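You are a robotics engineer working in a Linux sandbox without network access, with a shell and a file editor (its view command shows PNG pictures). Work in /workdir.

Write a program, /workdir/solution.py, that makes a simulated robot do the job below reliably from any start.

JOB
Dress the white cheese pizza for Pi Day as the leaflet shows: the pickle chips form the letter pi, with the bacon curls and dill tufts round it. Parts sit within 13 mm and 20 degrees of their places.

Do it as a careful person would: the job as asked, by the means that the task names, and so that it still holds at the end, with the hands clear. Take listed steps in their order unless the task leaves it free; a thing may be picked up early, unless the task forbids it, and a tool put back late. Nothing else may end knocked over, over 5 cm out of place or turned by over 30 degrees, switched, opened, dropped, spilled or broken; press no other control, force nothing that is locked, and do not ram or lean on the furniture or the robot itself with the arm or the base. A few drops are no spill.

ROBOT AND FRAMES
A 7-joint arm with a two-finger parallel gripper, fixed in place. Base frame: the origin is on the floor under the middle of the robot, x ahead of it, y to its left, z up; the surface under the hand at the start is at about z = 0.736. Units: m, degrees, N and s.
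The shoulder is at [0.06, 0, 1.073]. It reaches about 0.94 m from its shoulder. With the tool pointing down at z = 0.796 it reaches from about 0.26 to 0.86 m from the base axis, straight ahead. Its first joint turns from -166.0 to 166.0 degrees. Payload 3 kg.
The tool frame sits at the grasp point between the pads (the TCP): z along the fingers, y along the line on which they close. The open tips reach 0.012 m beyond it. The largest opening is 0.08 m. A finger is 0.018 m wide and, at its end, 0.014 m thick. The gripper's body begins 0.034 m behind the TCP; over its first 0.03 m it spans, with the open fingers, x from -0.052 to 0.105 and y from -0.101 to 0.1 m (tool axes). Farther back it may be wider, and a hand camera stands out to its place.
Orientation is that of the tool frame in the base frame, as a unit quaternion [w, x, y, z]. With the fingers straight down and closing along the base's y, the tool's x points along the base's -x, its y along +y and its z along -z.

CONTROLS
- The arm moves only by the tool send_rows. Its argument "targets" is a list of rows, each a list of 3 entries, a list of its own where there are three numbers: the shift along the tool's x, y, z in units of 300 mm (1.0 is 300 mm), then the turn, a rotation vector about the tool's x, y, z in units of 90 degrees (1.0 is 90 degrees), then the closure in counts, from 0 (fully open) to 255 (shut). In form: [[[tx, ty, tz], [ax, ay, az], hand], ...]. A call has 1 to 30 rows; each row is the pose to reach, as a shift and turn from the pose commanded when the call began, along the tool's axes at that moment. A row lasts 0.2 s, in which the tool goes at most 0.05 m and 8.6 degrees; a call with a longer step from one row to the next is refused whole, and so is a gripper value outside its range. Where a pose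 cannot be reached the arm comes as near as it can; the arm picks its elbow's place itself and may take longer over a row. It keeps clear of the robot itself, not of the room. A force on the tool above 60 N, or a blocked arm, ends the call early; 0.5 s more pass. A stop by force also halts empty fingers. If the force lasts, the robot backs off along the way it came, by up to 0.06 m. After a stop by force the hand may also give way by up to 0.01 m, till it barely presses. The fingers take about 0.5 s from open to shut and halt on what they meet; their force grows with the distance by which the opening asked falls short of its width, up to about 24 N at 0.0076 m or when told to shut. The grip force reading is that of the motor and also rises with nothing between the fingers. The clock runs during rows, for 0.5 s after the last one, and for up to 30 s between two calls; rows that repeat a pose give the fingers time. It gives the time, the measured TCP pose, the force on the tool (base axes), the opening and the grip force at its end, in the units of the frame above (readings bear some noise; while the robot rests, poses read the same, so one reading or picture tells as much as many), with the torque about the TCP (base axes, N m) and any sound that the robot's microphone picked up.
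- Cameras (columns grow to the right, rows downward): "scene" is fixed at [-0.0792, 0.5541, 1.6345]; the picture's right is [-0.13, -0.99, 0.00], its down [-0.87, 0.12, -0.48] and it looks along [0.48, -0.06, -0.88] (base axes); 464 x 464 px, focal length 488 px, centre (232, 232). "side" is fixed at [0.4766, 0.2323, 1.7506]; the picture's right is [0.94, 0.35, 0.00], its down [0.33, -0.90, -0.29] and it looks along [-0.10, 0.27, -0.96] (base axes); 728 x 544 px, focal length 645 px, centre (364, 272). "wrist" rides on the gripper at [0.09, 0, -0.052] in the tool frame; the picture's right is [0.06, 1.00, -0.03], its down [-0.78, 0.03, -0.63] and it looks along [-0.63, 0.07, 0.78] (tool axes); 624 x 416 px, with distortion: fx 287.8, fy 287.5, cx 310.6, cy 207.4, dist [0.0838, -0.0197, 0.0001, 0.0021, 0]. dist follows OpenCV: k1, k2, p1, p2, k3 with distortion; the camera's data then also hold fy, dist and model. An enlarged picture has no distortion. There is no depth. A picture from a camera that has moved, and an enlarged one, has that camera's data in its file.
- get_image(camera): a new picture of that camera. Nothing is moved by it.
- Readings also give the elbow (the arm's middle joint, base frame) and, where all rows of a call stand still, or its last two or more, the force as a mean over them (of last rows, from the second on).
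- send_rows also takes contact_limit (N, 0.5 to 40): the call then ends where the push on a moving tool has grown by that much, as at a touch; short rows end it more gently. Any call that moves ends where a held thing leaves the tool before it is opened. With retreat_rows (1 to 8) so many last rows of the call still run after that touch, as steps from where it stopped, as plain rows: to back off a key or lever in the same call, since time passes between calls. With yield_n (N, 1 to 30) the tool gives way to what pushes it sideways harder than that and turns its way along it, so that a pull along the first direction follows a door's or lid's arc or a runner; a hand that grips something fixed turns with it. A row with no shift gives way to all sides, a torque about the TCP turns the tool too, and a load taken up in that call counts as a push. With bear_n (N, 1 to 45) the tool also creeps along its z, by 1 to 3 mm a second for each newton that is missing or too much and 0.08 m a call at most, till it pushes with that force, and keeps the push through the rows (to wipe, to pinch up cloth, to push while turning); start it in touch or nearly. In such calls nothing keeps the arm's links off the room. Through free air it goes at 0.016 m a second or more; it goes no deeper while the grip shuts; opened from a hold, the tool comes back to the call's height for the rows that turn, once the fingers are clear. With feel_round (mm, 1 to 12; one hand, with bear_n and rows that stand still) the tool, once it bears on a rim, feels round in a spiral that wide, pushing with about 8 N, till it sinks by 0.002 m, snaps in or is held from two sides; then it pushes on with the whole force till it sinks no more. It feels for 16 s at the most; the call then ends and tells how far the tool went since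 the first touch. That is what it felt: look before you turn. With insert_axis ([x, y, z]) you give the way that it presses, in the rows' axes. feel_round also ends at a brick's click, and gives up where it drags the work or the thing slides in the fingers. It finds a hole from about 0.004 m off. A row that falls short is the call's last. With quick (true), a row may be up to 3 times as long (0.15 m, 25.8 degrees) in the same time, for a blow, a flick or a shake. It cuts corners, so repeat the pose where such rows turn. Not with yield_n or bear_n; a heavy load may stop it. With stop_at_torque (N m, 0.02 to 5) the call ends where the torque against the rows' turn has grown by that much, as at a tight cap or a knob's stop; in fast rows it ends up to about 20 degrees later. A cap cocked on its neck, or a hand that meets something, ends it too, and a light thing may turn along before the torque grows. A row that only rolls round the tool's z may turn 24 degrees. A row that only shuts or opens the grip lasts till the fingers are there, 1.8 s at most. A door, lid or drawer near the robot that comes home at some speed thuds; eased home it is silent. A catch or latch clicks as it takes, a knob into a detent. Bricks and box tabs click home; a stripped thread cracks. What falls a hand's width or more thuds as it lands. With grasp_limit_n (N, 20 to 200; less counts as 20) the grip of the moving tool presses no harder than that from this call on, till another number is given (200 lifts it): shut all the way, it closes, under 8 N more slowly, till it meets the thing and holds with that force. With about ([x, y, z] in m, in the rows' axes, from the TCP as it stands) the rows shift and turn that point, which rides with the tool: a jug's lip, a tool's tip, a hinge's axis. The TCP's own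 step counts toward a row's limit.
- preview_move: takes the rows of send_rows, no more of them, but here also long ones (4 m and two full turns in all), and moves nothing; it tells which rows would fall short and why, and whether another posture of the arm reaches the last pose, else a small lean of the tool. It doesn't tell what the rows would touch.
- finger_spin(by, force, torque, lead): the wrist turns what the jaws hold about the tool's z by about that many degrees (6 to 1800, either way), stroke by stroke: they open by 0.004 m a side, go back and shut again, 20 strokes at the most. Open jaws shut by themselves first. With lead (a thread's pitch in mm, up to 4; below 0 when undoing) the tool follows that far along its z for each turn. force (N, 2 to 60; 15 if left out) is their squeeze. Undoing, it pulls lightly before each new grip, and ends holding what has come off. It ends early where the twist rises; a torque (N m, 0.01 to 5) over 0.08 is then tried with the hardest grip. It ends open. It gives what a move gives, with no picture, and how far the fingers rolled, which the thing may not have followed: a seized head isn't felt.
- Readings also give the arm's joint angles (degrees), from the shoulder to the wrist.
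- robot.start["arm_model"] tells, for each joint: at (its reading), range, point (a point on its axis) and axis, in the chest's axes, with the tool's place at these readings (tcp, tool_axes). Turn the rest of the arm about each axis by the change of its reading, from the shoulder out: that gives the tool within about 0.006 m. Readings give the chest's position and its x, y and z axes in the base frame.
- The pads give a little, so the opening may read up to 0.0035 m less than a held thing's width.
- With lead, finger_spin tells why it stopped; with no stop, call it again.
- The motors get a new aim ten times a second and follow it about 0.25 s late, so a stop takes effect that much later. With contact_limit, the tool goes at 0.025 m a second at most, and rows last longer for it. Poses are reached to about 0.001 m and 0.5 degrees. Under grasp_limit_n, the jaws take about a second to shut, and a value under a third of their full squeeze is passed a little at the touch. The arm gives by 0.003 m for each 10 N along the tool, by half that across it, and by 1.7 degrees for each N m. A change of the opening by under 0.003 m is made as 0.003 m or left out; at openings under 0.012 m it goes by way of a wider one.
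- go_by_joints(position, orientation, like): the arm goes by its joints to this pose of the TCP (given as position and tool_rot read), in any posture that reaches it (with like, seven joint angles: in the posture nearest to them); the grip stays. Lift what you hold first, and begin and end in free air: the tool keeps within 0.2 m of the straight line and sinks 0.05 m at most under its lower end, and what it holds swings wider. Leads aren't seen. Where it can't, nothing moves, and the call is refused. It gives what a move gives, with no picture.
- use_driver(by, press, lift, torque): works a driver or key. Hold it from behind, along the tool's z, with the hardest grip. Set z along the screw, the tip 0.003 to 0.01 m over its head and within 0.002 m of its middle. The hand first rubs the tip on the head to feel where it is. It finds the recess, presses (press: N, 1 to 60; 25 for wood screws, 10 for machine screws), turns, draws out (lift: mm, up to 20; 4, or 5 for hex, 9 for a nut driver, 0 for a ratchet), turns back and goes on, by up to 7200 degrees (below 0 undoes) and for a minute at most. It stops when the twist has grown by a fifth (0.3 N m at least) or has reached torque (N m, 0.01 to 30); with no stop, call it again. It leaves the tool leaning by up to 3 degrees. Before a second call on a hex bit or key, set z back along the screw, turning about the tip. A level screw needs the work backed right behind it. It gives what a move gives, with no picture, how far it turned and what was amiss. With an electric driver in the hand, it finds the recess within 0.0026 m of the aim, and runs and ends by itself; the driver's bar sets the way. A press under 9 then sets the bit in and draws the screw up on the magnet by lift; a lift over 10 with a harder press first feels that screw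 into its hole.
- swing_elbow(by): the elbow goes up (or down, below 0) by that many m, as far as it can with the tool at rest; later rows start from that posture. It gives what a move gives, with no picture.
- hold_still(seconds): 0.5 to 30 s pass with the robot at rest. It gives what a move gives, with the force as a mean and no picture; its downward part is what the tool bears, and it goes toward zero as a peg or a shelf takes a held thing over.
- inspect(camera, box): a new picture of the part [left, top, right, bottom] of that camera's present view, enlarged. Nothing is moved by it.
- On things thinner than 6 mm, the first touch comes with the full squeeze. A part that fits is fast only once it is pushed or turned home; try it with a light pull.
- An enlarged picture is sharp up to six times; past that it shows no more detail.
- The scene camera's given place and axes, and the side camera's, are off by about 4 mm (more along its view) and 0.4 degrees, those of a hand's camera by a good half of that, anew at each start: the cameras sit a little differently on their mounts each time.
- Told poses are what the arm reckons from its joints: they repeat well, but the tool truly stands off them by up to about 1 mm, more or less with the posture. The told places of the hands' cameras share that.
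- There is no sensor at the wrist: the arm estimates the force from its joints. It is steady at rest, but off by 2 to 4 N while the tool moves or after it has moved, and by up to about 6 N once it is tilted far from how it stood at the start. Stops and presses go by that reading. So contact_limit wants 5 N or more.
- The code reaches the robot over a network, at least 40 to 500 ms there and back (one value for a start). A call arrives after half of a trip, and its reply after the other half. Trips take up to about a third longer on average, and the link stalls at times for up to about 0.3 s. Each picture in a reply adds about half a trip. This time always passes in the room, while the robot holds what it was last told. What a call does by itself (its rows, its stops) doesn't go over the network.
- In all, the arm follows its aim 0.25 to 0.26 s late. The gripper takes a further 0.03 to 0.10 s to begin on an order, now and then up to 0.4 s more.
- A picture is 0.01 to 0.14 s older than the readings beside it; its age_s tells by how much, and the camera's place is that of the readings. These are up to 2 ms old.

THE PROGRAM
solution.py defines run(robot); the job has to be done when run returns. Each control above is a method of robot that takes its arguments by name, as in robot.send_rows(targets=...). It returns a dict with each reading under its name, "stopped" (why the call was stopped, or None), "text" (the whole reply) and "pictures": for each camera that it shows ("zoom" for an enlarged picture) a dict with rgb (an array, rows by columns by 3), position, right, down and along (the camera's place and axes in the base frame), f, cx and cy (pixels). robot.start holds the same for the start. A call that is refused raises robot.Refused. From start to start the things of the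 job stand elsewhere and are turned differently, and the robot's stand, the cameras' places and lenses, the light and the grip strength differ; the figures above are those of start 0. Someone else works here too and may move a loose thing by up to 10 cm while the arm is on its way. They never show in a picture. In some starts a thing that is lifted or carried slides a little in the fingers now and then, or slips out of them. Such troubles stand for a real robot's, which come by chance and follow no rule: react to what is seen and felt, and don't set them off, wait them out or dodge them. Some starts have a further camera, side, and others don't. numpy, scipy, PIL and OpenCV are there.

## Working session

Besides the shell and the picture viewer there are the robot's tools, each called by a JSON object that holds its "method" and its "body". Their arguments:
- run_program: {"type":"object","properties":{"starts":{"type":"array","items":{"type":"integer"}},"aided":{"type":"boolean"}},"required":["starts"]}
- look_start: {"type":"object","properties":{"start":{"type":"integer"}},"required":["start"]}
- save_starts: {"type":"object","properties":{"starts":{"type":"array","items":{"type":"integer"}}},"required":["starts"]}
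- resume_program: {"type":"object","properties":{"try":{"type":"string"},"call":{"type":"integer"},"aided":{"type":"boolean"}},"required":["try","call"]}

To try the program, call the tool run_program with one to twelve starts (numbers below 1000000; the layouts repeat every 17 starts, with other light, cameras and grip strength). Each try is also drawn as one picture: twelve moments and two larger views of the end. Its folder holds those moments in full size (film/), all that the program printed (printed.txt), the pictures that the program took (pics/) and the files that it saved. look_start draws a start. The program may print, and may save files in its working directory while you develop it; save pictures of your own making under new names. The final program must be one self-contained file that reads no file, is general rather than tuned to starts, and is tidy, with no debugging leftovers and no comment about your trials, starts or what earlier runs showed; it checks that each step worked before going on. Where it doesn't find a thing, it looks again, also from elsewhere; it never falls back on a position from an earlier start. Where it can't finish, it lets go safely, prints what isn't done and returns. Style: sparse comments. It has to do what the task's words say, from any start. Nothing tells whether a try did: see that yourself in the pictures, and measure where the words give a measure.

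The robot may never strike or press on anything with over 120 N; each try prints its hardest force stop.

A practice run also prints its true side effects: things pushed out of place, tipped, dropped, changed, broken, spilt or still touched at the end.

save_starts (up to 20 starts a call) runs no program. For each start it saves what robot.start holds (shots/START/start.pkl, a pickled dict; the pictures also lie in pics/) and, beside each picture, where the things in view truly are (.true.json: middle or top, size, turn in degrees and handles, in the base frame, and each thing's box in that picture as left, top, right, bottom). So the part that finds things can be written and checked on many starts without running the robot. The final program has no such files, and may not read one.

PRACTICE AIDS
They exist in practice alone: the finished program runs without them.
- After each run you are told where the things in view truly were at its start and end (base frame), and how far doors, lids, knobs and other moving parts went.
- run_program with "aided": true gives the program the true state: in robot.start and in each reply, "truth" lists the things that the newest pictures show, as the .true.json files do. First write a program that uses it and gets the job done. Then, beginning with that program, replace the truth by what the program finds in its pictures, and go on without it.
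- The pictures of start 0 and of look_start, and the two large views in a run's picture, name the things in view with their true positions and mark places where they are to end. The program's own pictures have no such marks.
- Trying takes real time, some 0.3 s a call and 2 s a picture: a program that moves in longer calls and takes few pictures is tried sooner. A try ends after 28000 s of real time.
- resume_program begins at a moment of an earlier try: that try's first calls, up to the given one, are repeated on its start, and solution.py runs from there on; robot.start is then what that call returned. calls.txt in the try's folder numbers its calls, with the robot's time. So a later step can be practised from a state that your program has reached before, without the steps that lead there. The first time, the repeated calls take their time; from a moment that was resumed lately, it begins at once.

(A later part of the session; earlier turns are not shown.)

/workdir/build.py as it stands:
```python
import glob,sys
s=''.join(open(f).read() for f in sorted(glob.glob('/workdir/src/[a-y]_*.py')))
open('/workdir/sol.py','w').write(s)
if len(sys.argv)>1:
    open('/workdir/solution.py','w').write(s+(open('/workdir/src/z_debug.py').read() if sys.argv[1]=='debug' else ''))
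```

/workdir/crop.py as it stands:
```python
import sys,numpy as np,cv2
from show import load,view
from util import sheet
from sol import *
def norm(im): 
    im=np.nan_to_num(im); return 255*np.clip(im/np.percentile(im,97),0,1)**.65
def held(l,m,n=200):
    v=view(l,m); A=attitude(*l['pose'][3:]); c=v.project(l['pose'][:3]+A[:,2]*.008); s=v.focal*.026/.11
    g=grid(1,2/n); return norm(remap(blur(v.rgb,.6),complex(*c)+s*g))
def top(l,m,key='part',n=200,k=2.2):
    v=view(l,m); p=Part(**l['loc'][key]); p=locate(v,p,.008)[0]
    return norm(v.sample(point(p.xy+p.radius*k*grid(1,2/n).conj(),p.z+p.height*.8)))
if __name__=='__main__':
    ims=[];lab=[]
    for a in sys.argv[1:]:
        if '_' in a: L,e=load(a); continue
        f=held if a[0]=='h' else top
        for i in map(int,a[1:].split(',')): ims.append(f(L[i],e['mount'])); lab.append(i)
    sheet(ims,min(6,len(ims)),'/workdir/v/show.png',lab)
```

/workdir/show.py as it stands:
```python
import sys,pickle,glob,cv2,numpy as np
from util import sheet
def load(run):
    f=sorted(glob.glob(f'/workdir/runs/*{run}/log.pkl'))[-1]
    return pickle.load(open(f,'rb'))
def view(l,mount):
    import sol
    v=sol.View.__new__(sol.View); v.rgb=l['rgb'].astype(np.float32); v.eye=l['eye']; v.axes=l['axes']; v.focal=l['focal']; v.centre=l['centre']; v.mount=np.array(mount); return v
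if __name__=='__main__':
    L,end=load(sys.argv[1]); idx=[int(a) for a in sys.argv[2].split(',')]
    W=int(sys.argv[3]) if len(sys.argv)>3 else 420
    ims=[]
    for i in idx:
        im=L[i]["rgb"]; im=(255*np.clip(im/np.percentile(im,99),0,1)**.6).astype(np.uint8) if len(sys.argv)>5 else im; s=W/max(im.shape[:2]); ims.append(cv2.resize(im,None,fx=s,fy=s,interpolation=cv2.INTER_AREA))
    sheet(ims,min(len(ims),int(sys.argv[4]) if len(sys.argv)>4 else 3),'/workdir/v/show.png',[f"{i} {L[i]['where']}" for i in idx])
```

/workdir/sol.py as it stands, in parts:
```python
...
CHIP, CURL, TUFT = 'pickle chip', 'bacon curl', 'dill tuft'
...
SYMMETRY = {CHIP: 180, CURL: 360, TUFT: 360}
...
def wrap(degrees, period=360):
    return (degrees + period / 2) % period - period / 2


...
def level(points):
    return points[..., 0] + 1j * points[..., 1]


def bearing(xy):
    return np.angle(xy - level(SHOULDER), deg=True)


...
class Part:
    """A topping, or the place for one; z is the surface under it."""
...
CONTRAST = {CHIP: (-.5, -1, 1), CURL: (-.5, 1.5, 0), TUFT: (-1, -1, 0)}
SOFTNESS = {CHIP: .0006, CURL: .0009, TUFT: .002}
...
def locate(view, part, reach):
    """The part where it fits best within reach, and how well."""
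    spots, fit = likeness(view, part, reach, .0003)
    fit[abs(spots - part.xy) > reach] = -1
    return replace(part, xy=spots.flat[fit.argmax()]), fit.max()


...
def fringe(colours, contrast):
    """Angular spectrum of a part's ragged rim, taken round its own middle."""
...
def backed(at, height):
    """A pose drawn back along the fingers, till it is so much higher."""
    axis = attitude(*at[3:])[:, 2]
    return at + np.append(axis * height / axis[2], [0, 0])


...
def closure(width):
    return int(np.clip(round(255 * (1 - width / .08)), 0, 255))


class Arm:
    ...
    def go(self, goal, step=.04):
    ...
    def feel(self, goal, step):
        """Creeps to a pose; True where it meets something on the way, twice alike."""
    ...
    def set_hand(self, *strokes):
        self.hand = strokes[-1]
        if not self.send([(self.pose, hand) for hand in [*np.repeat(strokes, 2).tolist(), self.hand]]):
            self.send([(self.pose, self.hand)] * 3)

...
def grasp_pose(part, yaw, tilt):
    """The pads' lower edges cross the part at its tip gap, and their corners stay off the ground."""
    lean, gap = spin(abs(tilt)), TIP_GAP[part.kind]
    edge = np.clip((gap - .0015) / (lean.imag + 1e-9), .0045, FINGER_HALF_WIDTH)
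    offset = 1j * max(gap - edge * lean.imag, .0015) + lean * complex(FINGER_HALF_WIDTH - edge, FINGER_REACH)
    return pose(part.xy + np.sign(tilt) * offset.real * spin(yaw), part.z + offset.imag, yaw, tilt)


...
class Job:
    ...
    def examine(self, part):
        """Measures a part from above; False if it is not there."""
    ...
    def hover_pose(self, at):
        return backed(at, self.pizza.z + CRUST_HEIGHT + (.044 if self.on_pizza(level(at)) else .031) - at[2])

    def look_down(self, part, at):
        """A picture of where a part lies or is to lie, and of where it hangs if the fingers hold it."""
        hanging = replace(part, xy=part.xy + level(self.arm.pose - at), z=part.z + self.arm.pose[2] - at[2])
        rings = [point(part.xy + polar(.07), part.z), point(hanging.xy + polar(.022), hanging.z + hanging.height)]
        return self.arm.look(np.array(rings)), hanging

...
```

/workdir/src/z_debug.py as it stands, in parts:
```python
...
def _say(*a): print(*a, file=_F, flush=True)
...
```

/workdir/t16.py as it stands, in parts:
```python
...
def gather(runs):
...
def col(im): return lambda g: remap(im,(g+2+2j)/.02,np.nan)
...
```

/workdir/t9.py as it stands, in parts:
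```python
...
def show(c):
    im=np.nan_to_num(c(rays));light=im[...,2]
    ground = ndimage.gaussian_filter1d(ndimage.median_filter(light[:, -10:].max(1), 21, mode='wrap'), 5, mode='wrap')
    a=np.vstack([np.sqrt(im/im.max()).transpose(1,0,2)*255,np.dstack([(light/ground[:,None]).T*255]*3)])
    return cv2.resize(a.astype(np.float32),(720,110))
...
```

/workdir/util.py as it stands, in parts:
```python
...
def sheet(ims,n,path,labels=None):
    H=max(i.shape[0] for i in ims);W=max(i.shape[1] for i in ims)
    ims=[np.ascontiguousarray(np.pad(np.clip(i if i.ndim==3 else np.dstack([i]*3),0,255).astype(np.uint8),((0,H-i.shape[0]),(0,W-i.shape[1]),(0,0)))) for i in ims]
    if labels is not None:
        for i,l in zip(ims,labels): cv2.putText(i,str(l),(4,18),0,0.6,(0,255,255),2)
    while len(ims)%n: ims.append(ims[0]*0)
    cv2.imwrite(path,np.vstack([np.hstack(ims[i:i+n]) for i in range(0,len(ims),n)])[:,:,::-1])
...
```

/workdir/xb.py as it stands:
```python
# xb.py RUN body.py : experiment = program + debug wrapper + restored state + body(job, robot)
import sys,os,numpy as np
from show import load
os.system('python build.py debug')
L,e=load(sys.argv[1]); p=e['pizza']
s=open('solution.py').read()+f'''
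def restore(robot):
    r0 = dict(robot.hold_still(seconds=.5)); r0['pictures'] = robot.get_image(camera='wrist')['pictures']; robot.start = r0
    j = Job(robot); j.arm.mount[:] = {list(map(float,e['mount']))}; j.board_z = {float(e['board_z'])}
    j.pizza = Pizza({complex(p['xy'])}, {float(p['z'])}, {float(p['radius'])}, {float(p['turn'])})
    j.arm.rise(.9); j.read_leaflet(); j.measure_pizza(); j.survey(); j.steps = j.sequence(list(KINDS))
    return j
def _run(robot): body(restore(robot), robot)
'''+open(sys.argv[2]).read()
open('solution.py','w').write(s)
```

```bash
cd /workdir && grep "set_hand" runs/037_start40/trace.txt | awk '{printf "%s%s%s ", $3, $4, ($0 ~ /ODD/ ? "L" : "")}' | sed 's/w//g; s/f0.[012]\b//g' | fold -w 4000; echo; grep -c ODD runs/037_start40/trace.txt
```

```text
29.9/29.5 28.9/29.2 28.9/28.9 28.9/28.5 28.1/28.2f0.3 28.1/27.9f0.9 27.5/27.6f0.3 27.5/27.3f1.1 26.5/27.0f0.7 26.7/26.7f0.3 26.9/26.4f0.7 26.0/26.0f1.5 24.1/25.7f1.8 25.7/25.4f2.8 31.6/31.7 29.8/29.5 28.7/29.2 28.7/28.9 28.7/28.5 28.1/28.2f1.2 28.1/27.9 28.1/27.6 27.2/27.3f1.4 26.0/27.0f8.9 33.0/33.3 29.9/29.5 29.1/29.2 29.1/28.9 29.1/28.5 28.2/28.2f1.1 29.1/27.9 25.8/27.6f2.6L 25.8/27.6f2.6 27.0/27.3f1.0 27.4/27.0f0.9 26.4/26.7f1.0 26.5/26.4f1.1 25.8/26.0f1.9 26.2/25.7f1.1 25.7/25.4f4.0 31.6/31.7 29.8/29.5 29.8/29.2 28.7/28.9 28.7/28.5 28.7/28.2 27.9/27.9f1.2 27.4/27.6f0.8 27.4/27.3f1.1 26.2/27.0f8.9 33.2/33.3 24.8/25.1 24.8/24.8 24.8/24.5 24.0/24.2 24.0/23.8 24.0/23.5 23.1/23.2f1.9 22.3/22.9f10.7 29.2/29.2 24.8/25.1 24.8/24.8 24.8/24.5 24.1/24.2f1.8 24.1/23.8f1.4 23.8/23.5f3.0 23.5/23.2f5.1 29.6/29.5 25.5/25.1 24.5/24.8 24.5/24.5 24.5/24.2 23.6/23.8 23.6/23.5f0.5 23.1/23.2f2.8 22.3/22.9f11.1 29.2/29.2 25.2/25.1 25.2/24.8 24.3/24.5f1.0 24.5/24.2f0.4 23.8/23.8f2.9 22.8/23.5f9.9 29.8/29.8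 24.8/25.1 24.8/24.8 24.8/24.5 24.0/24.2 24.0/23.8 24.0/23.5 23.0/23.2f0.7 23.0/22.9 23.0/22.6 23.1/22.3f7.2 28.1/28.5 24.8/25.1 24.8/24.8 24.8/24.5 24.0/24.2 24.0/23.8 24.0/23.5 23.5/23.2f3.6 29.4/29.5 24.8/25.1 24.8/24.8 24.8/24.5 23.8/24.2 23.8/23.8 23.8/23.5 22.8/23.2 22.8/22.9 22.8/22.6 22.3/22.3f3.6L 22.3/22.3f3.0 21.8/22.0f0.1L 21.8/22.0 21.8/21.6 21.8/21.3 20.7/21.0 27.7/27.3 25.3/25.1 24.5/24.8 24.5/24.5 24.5/24.2 23.5/23.8 23.5/23.5 22.1/23.2f56.2 29.1/29.5 
3
```

```bash
cd /workdir && cat > x2.py <<'EOF'
def body(j, robot):
    arm = j.arm
    part = sorted((p for p in j.parts if p.kind == CURL), key=lambda p: abs(p.xy))[0]
    j.examine(part)
    yaw = bearing(part.xy) + 30 + wrap(part.turn + 20 - bearing(part.xy) - 30, 180)
    arm.hand = 150
    at = grasp_pose(part, yaw, 0); arm.go(j.hover_pose(at))
    part.xy = locate(j.look_down(part, at)[0], part, .012)[0].xy
    at = grasp_pose(part, yaw, 0); arm.go(backed(at, .013), step=.01)
    if arm.feel(at, .003): return
    _say('X ready at call', robot.n)
    def rows(hs):
        r = robot.r.send_rows(targets=[[[0, 0, 0], [0, 0, 0], int(h)] for h in hs]); return r
    for stroke in (12, 30):
        for h in (182, 184, 185, 186, 187, 188, 190, 193):
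            out = []
            for k in range(6):
                rows([h - stroke] * 2); r = rows([h] * (1 if k < 3 else 4))
                s = f"{r['width']*1e3:.1f}/{r['grip_force']:.0f}" + 'L' * bool(r['stopped'])
                r2 = robot.r.hold_still(seconds=.6)
                out.append(s + (f">{r2['grip_force']:.0f}" if abs(r2['grip_force'] - r['grip_force']) > 2 else ''))
            _say('X', stroke, f'{80*(1-h/255):.1f}', *out)
    rows([150] * 3)
EOF
python xb.py 032_start33 x2.py
```

```text
(no output)
```

{"method": "resume_program", "body": {"try": "017_start33", "call": 1}}

```text
start 33: the program ran to its end; ended at 407 s after 307 calls; force stops 0; side effects: the hand isn't clear of pi bacon; picture: runs/038_start33/film.png
truly, at the start (base frame, m): pickle chip middle [0.238, 0.563, 0.745], turned -24.0 degrees; pickle chip middle [0.189, 0.588, 0.745], turned -72.0 degrees; pickle chip middle [0.144, 0.614, 0.745], turned 168.0 degrees; pickle chip middle [0.101, 0.641, 0.745], turned -126.0 degrees; pickle chip middle [0.264, 0.61, 0.745], turned 113.0 degrees; pickle chip middle [0.219, 0.634, 0.745], turned -32.0 degrees; pickle chip middle [0.172, 0.66, 0.745], turned -10.0 degrees; pickle chip middle [0.126, 0.69, 0.745], turned 173.0 degrees; pickle chip middle [0.292, 0.656, 0.745], turned -128.0 degrees; pickle chip middle [0.246, 0.682, 0.745], turned 157.0 degrees; pickle chip middle [0.198, 0.706, 0.745], turned -29.0 degrees; pickle chip middle [0.152, 0.734, 0.745], turned -93.0 degrees; pickle chip middle [0.318, 0.701, 0.745], turned -156.0 degrees; bacon curl middle [0.622, 0.307, 0.748], turned 3.0 degrees; bacon curl middle [0.659, 0.348, 0.748], turned -53.0 degrees; bacon curl middle [0.731,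 0.418, 0.748], turned 8.0 degrees
truly, at the end (base frame, m): pickle chip middle [0.238, 0.563, 0.745], turned -24.0 degrees; pickle chip middle [0.189, 0.588, 0.745], turned -72.0 degrees; pickle chip middle [0.144, 0.614, 0.745], turned 168.0 degrees; pickle chip middle [0.101, 0.641, 0.745], turned -126.0 degrees; pickle chip middle [0.264, 0.61, 0.745], turned 113.0 degrees; pickle chip middle [0.219, 0.634, 0.745], turned -32.0 degrees; pickle chip middle [0.172, 0.66, 0.745], turned -10.0 degrees; pickle chip middle [0.126, 0.69, 0.745], turned 173.0 degrees; pickle chip middle [0.292, 0.656, 0.745], turned -128.0 degrees; pickle chip middle [0.246, 0.682, 0.745], turned 157.0 degrees; pickle chip middle [0.198, 0.706, 0.745], turned -29.0 degrees; pickle chip middle [0.152, 0.734, 0.745], turned -93.0 degrees; pickle chip middle [0.318, 0.701, 0.745], turned -156.0 degrees; bacon curl middle [0.623, 0.309, 0.748], turned 11.0 degrees; bacon curl middle [0.659, 0.348, 0.748], turned -53.0 degrees; bacon curl middle [0.731, 0.418, 0.748], turned 8.0 degrees
```

```bash
cd /workdir && grep "^X" $(ls -d runs/* | tail -1)/trace.txt
```

```text
X ready at call 18
X 12 22.9 23.0/0 23.1/0 23.1/0 23.1/0 23.1/0 23.1/0
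X 12 22.3 22.6/2 21.6/8 20.8/36>33 22.2/1 22.4/0 22.4/0
X 12 22.0 22.6/0 22.6/0 22.6/0 22.6/0 22.6/0 22.6/0
X 12 21.6 22.0/3 21.2/9 21.9/3 21.2/9 21.9/3 19.8/34
X 12 21.3 21.0/9 21.7/3 21.0/9 21.7/3 21.0/9 21.7/3
X 12 21.0 21.6/4 21.6/4 21.5/4 21.5/4 19.4/36L 19.2/37
X 12 20.4 21.2/4 21.2/4 21.2/4 21.2/5 21.2/4 21.2/4
X 12 19.5 20.8/7 21.0/6 20.7/7 21.0/6 20.7/8 21.0/6
X 30 22.9 23.0/0 23.0/0 23.0/0 23.0/0 23.0/0 23.0/0
X 30 22.3 22.0/0 22.0/0 22.0/0 22.0/0 22.0/0 22.0/0
X 30 22.0 22.0/0 22.0/0 22.0/0 22.0/0 22.0/0 22.0/0
X 30 21.6 22.0/0 22.0/0 22.0/0 22.0/0 22.0/0 22.0/0
X 30 21.3 21.5/2 21.7/1 21.8/0 20.7/8 21.8/0 20.7/9
X 30 21.0 21.5/3 20.6/8 21.5/4 20.6/9 21.3/4 20.6/10
X 30 20.4 21.3/4 21.2/4 21.2/4 21.2/4 21.2/5 21.2/4
X 30 19.5 20.8/7 21.0/6 20.7/8 21.0/6 20.7/8 21.0/6
```

```bash
cd /workdir && cat > x3.py <<'EOF'
def tr(robot, xy):
    T = robot.r.inspect(camera='wrist', box=[300, 200, 340, 240])['truth']
    return min(T, key=lambda t: abs(complex(*t['centre'][:2]) - xy))
def body(j, robot):
    arm = j.arm
    for kind, ratio, ds in TRIALS:
        parts = sorted((p for p in j.parts if p.kind == kind), key=lambda p: abs(p.xy))[:4 if kind == CHIP else 2]
        out = []
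        for k, d in enumerate(ds):
            part = parts[k % len(parts)]
            if part.turn is None and not j.examine(part): out.append('gone'); continue
            if kind != TUFT: part.turn = tr(robot, part.xy)['yaw'] if abs(level(arm.pose) - part.xy) < .15 else part.turn
            if part.turn is None: out.append('unclear'); continue
            yaw = bearing(part.xy) + 30 + wrap(part.turn + d - bearing(part.xy) - 30, 180)
            arm.hand = closure(2 * part.radius + .008)
            at = grasp_pose(part, yaw, 0); arm.go(j.hover_pose(at))
            part.xy = locate(j.look_down(part, at)[0], part, .014)[0].xy
            at = grasp_pose(part, yaw, 0); arm.go(backed(at, .013), step=.015)
            if arm.feel(at, .004): arm.go(j.hover_pose(at)); out.append('touch'); continue
            arm.set_hand(closure(ratio * part.radius))
            s = f"d{d}:{arm.reply['width']*1e3-80*(1-arm.hand/255):.1f}/{arm.reply['grip_force']:.0f}"
            arm.go(j.hover_pose(at), step=.01); arm.go(j.hover_pose(at) + [-.04, -.04, 0, 25, 0]); arm.go(j.hover_pose(at))
            s += f">{arm.reply['grip_force']:.0f}"
            if kind != TUFT: s += f" T{tr(robot, part.xy)['tilt']:.0f}"
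            arm.go(backed(at, .013), step=.015); arm.feel(backed(at, .0015), .004)
            arm.set_hand(closure(2 * part.radius + .004)); arm.go(j.hover_pose(at), step=.012)
            xy, turn = part.xy, part.turn
            if kind == TUFT: j.examine(part)
            else: t = tr(robot, part.xy); part.turn = t['yaw']; part.xy = complex(*t['centre'][:2])
            out.append(s + f" {abs(part.xy - xy)*1e3:.0f}mm{999 if part.turn is None else wrap(part.turn - turn, SYMMETRY[kind]):+.0f}")
        _say('X', kind[-4:], ratio, '|'.join(out))
    for kind in SHUT:
        part = min((p for p in j.parts if p.kind == kind), key=lambda p: abs(p.xy)); j.examine(part)
        yaw = bearing(part.xy) + 30 + wrap((part.turn or 0) + (47 if kind == TUFT else 90) - bearing(part.xy) - 30, 180)
        arm.hand = 130; at = grasp_pose(part, yaw, 0); arm.go(j.hover_pose(at)); arm.feel(at, .004); arm.set_hand(255); robot.hold_still(seconds=5)
        _say('X shut', kind, arm.reply['width'], arm.reply['grip_force']); arm.set_hand(130); arm.go(j.hover_pose(at), step=.012)
EOF
cat x3.py > x3a.py; cat >> x3a.py <<'EOF'
TRIALS = [(CURL, 1.7, range(0, 180, 12))] + [(CHIP, r, (0, 90, 0, 90, 20, 70, 110, 160, 45, 135)) for r in (1.86, 1.76, 1.6)] + [(TUFT, r, (47, 47, 41, 53, 53, 41)) for r in (1.62, 1.5)]
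SHUT = (CHIP, TUFT)
EOF
python xb.py 033_start40 x3a.py
```

```text
(no output)
```

{"method": "resume_program", "body": {"try": "033_start40", "call": 1, "aided": true}}

```text
start 40: the program ran to its end; ended at 1459 s after 919 calls; force stops 0; side effects: none; picture: runs/039_start40/film.png
truly, at the start (base frame, m): pickle chip middle [0.291, 0.514, 0.762], turned -56.0 degrees; pickle chip middle [0.261, 0.563, 0.762], turned -104.0 degrees; pickle chip middle [0.235, 0.612, 0.762], turned 136.0 degrees; pickle chip middle [0.212, 0.659, 0.762], turned -157.0 degrees; pickle chip middle [0.34, 0.542, 0.762], turned 81.0 degrees; pickle chip middle [0.313, 0.589, 0.762], turned -64.0 degrees; pickle chip middle [0.285, 0.637, 0.762], turned -42.0 degrees; pickle chip middle [0.261, 0.689, 0.762], turned 141.0 degrees; pickle chip middle [0.39, 0.568, 0.762], turned -160.0 degrees; pickle chip middle [0.364, 0.616, 0.762], turned 125.0 degrees; pickle chip middle [0.335, 0.664, 0.762], turned -61.0 degrees; pickle chip middle [0.309, 0.714, 0.762], turned -125.0 degrees; pickle chip middle [0.438, 0.593, 0.762], turned 172.0 degrees; bacon curl middle [0.606, 0.148, 0.765], turned -11.0 degrees; bacon curl middle [0.67, 0.201, 0.765], turned -141.0 degrees; bacon curl middle [0.687, 0.253, 0.765], turned -69.0 degrees
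truly, at the end (base frame, m): pickle chip middle [0.286, 0.522, 0.762], turned -52.0 degrees; pickle chip middle [0.265, 0.565, 0.762], turned -113.0 degrees; pickle chip middle [0.248, 0.622, 0.762], turned 132.0 degrees; pickle chip middle [0.212, 0.66, 0.762], turned -157.0 degrees; pickle chip middle [0.34, 0.542, 0.762], turned 97.0 degrees; pickle chip middle [0.315, 0.586, 0.762], turned -72.0 degrees; pickle chip middle [0.286, 0.638, 0.762], turned -42.0 degrees; pickle chip middle [0.261, 0.689, 0.762], turned 141.0 degrees; pickle chip middle [0.39, 0.568, 0.762], turned -160.0 degrees; pickle chip middle [0.365, 0.616, 0.762], turned 125.0 degrees; pickle chip middle [0.335, 0.664, 0.762], turned -61.0 degrees; pickle chip middle [0.309, 0.714, 0.762], turned -125.0 degrees; pickle chip middle [0.438, 0.594, 0.762], turned 172.0 degrees; bacon curl middle [0.609, 0.148, 0.765], turned -20.0 degrees; bacon curl middle [0.67, 0.198, 0.765], turned -141.0 degrees; bacon curl middle [0.687, 0.253, 0.765], turned -69.0 degrees
```

```bash
cd /workdir && grep "^X\|left the" $(ls -d runs/* | tail -1)/trace.txt | sed 's/ F\[.*//'
```

```text
X curl 1.7 d0:2.0/18>18 T1 4mm+1|d12:1.7/16>16 T0 2mm+0|d24:1.8/18>18 T1 4mm-1|d36:1.8/18>18 T0 0mm+0|d48:1.8/12>13 T0 3mm+1|d60:2.2/18>18 T1 1mm-1|d72:2.0/12>12 T0 3mm-1|d84:1.8/17>17 T0 1mm+1|d96:1.8/17>16 T0 2mm-9|d108:1.8/14>14 T0 3mm+1|d120:2.0/18>18 T0 0mm+0|d132:2.0/13>12 T0 2mm-1|d144:1.8/17>17 T0 1mm+0|d156:1.8/18>18 T0 2mm+0|d168:1.8/13>13 T0 4mm+0
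X chip 1.86 d0:0.0/0>1 T0 1mm+0|d90:-0.3/1>2 T1 1mm+0|d0:-0.3/0>1 T2 3mm+0|d90:0.0/1>2 T0 2mm+0|d20:-0.1/0>0 T26 3mm+9|d70:0.0/2>2 T1 1mm+2|d110:0.2/1>1 T1 3mm+0|d160:-2.2/2>0 T0 15mm-4|d45:-0.1/1>0 T0 0mm+1|d135:0.0/1>1 T0 2mm-2
    #451 set_hand w25.7/25.7 f61.5
X chip 1.76 d0:-1.6/2>2 T9 2mm+0|d90:-0.5/3>3 T1 0mm+0|d0:-1.6/2>2 T9 2mm-1|d90:0.5/2>2 T0 2mm-1|d20:-1.6/2>2 T50 3mm+5|d70:-0.4/5>5 T26 2mm+1|d110:0.5/5>5 T3 2mm-1|d160:-1.6/2>2 T51 6mm-6|d45:-0.0/61>61 T3 1mm+2|d135:0.5/4>4 T2 2mm-2
X chip 1.6 d0:0.6/4>4 T3 2mm+0|d90:-0.1/3>2 T1 1mm+0|d0:0.6/5>4 T4 2mm-1|d90:-0.1/3>2 T0 1mm+2|d20:0.4/4>4 T6 1mm-1|d70:0.1/3>4 T3 2mm-4|d110:-1.8/5>4 T1 2mm+19|d160:-1.3/7>7 T11 2mm-3|d45:2.5/25>25 T7 2mm+3|d135:2.5/24>24 T2 1mm-4
X tuft 1.62 d47:1.5/14>13 3mm+2|d47:1.5/12>12 2mm+0|d41:1.7/13>13 1mm+4|d53:1.5/12>12 5mm-1|d53:1.5/13>14 3mm+0|d41:1.7/19>19 2mm+6
X tuft 1.5 d47:2.8/25>26 2mm+2|d47:2.6/25>25 1mm+0|d41:3.0/25>25 2mm+2|d53:2.8/25>26 3mm+0|d53:3.0/26>26 2mm-3|d41:3.0/26>26 2mm+5
X shut pickle chip 0.0 48.7
X shut dill tuft 0.0223 63.9
```

```bash
cd /workdir && cat > t19.py <<'EOF'
import glob,pickle,numpy as np,sol,os
from sol import *
from show import load,view
RUNS=[f.split('/')[1] for f in sorted(glob.glob('runs/03[23]*/log.pkl'))]
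if not os.path.exists('cheese.pkl'):
    D=[]
    for r in RUNS:
        L,e=load(r)
        for i,l in enumerate(L):
            if l['where']=='carry' and l['loc']['goal']['z']>e['board_z']+.01 and l['loc']['goal']['kind']==CHIP:
                g=Part(**l['loc']['goal']); t=[complex(*x['centre'][:2]) for x in l['truth'] if abs(complex(*x['centre'][:2])-g.xy)<.01 and x['centre'][2]<g.z+.01]
                D.append((r,i,{k:l[k] for k in ('rgb','eye','axes','focal','centre')},e['mount'],l['loc']['goal'],t[0] if t else None))
    pickle.dump(D,open('cheese.pkl','wb'))
D=pickle.load(open('cheese.pkl','rb'))
for c,s in (((-.5,-1,1),.0006),((-.5,-2,1),.0006),((-.25,-1,1),.0006),((0,-1,1),.0006),((0,-2,1),.0006),((0,-2.5,1.5),.0006),((-.25,-2.5,1.5),.0006),((-.25,-2.5,1.5),.0009)):
    sol.CONTRAST[CHIP]=c; sol.SOFTNESS[CHIP]=s; P=[];N=[]
    for r,i,l,m,g,t in D:
        p,f=locate(view(l,m),Part(**g),.012)
        if t is None: N.append(f)
        else: P.append((f,abs(p.xy-t)*1e3))
    P=np.array(P); print(c,s,len(P),'fit',np.percentile(P[:,0],[0,5,50]).round(2),'err',np.percentile(P[:,1],[50,90,97,100]).round(1),'empty',np.percentile(N,[50,95,100]).round(2))
EOF
python t19.py; python - <<'EOF'
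import os,sys; os.chdir('/workdir'); sys.path.insert(0,'.')
from t16 import *
S=gather([f.split('/')[1] for f in sorted(glob.glob('runs/03[23]*/log.pkl'))])
S={k:v[:45] for k,v in S.items() if k[0]==TUFT}; pickle.dump(S,open('tops.pkl','wb'))
from crop import norm
ims=[];lab=[]
for k in S:
    sc=[np.fft.irfft(fringe(col(im),(-.3,-1,.8))*[ref.conj(),ref],360).max(1)*180 for im,ref,y in S[k]]
    print(k[1],*[f'{a*100:.0f}/{b*100:.0f}' for a,b in sc])
    for i in np.argsort([s[0] for s in sc])[[0,3]][:1 if k[1][-2:] in ('33','39') else 2]: ims.append(norm(S[k][i][0])); lab.append(f'{k[1][-2:]} {i} {sc[i][0]:.2f}')
util.sheet(ims,6,'v/show.png',lab)
EOF
```

```text
(-0.5, -1, 1) 0.0006 104 fit [0.32 0.39 0.6 ] err [1.3 2.4 2.8 7.9] empty [0.19 0.3  0.36]
(-0.5, -2, 1) 0.0006 104 fit [0.3  0.41 0.63] err [1.3 2.3 2.8 4.5] empty [0.19 0.27 0.33]
(-0.25, -1, 1) 0.0006 104 fit [0.25 0.4  0.6 ] err [1.2 2.4 3.2 7.9] empty [0.17 0.25 0.32]
(0, -1, 1) 0.0006 104 fit [0.22 0.38 0.59] err [1.3 2.8 4.1 6.4] empty [0.15 0.23 0.28]
(0, -2, 1) 0.0006 104 fit [0.27 0.41 0.65] err [1.3 2.9 4.3 7.8] empty [0.15 0.22 0.24]
(0, -2.5, 1.5) 0.0006 104 fit [0.29 0.45 0.7 ] err [1.4 2.9 4.3 7.8] empty [0.19 0.27 0.31]
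(-0.25, -2.5, 1.5) 0.0006 104 fit [0.3  0.42 0.69] err [1.2 2.8 4.  8.3] empty [0.2  0.27 0.35]
(-0.25, -2.5, 1.5) 0.0009 104 fit [0.34 0.55 0.78] err [1.2 2.6 3.3 8.3] empty [0.22 0.32 0.41]
old 57/35 68/39 74/38 74/38 73/34 57/32 63/36 67/36 69/34 71/38 37/28 53/31 72/40 57/29 70/37 63/39 73/32 25/23 65/35 22/21 46/35 80/42 72/35 72/35 66/41 70/37 74/35 69/37 61/32
032_start33 67/32 45/40 49/40 66/35 69/33 73/41 67/34 68/39 69/36 60/39
033_start34 77/40 46/37 52/38 74/41 45/39 41/39 56/36 49/36 40/38 47/41 63/31 69/36 68/33 64/32 70/39 71/32 65/30 57/46 63/31 70/38 60/47
033_start35 66/32 68/33 64/39 65/36 77/39 62/32 63/36 67/37 63/35 63/32 63/36 59/30 63/36 65/36 63/36 65/36 63/36 61/31 63/36 64/36 63/36 66/36 64/36 65/35 64/37 66/36 63/35 61/30 64/36 65/35 63/36 66/36 63/36 64/36 64/35 61/33
033_start37 73/37 34/36 31/39 36/41 69/35 40/37 38/37 47/40 34/37 36/35 37/35 56/47 71/37 69/37 51/46 65/34 71/30 68/30 58/41 52/47 53/46 45/41 44/30 53/39 70/38
033_start38 72/35 69/36 66/40 45/27 47/26 53/38 70/34 65/39 66/33 64/39 50/29
033_start39 72/38 64/38 68/40 68/40 71/37 74/33 66/37 73/38 68/41 67/38
```

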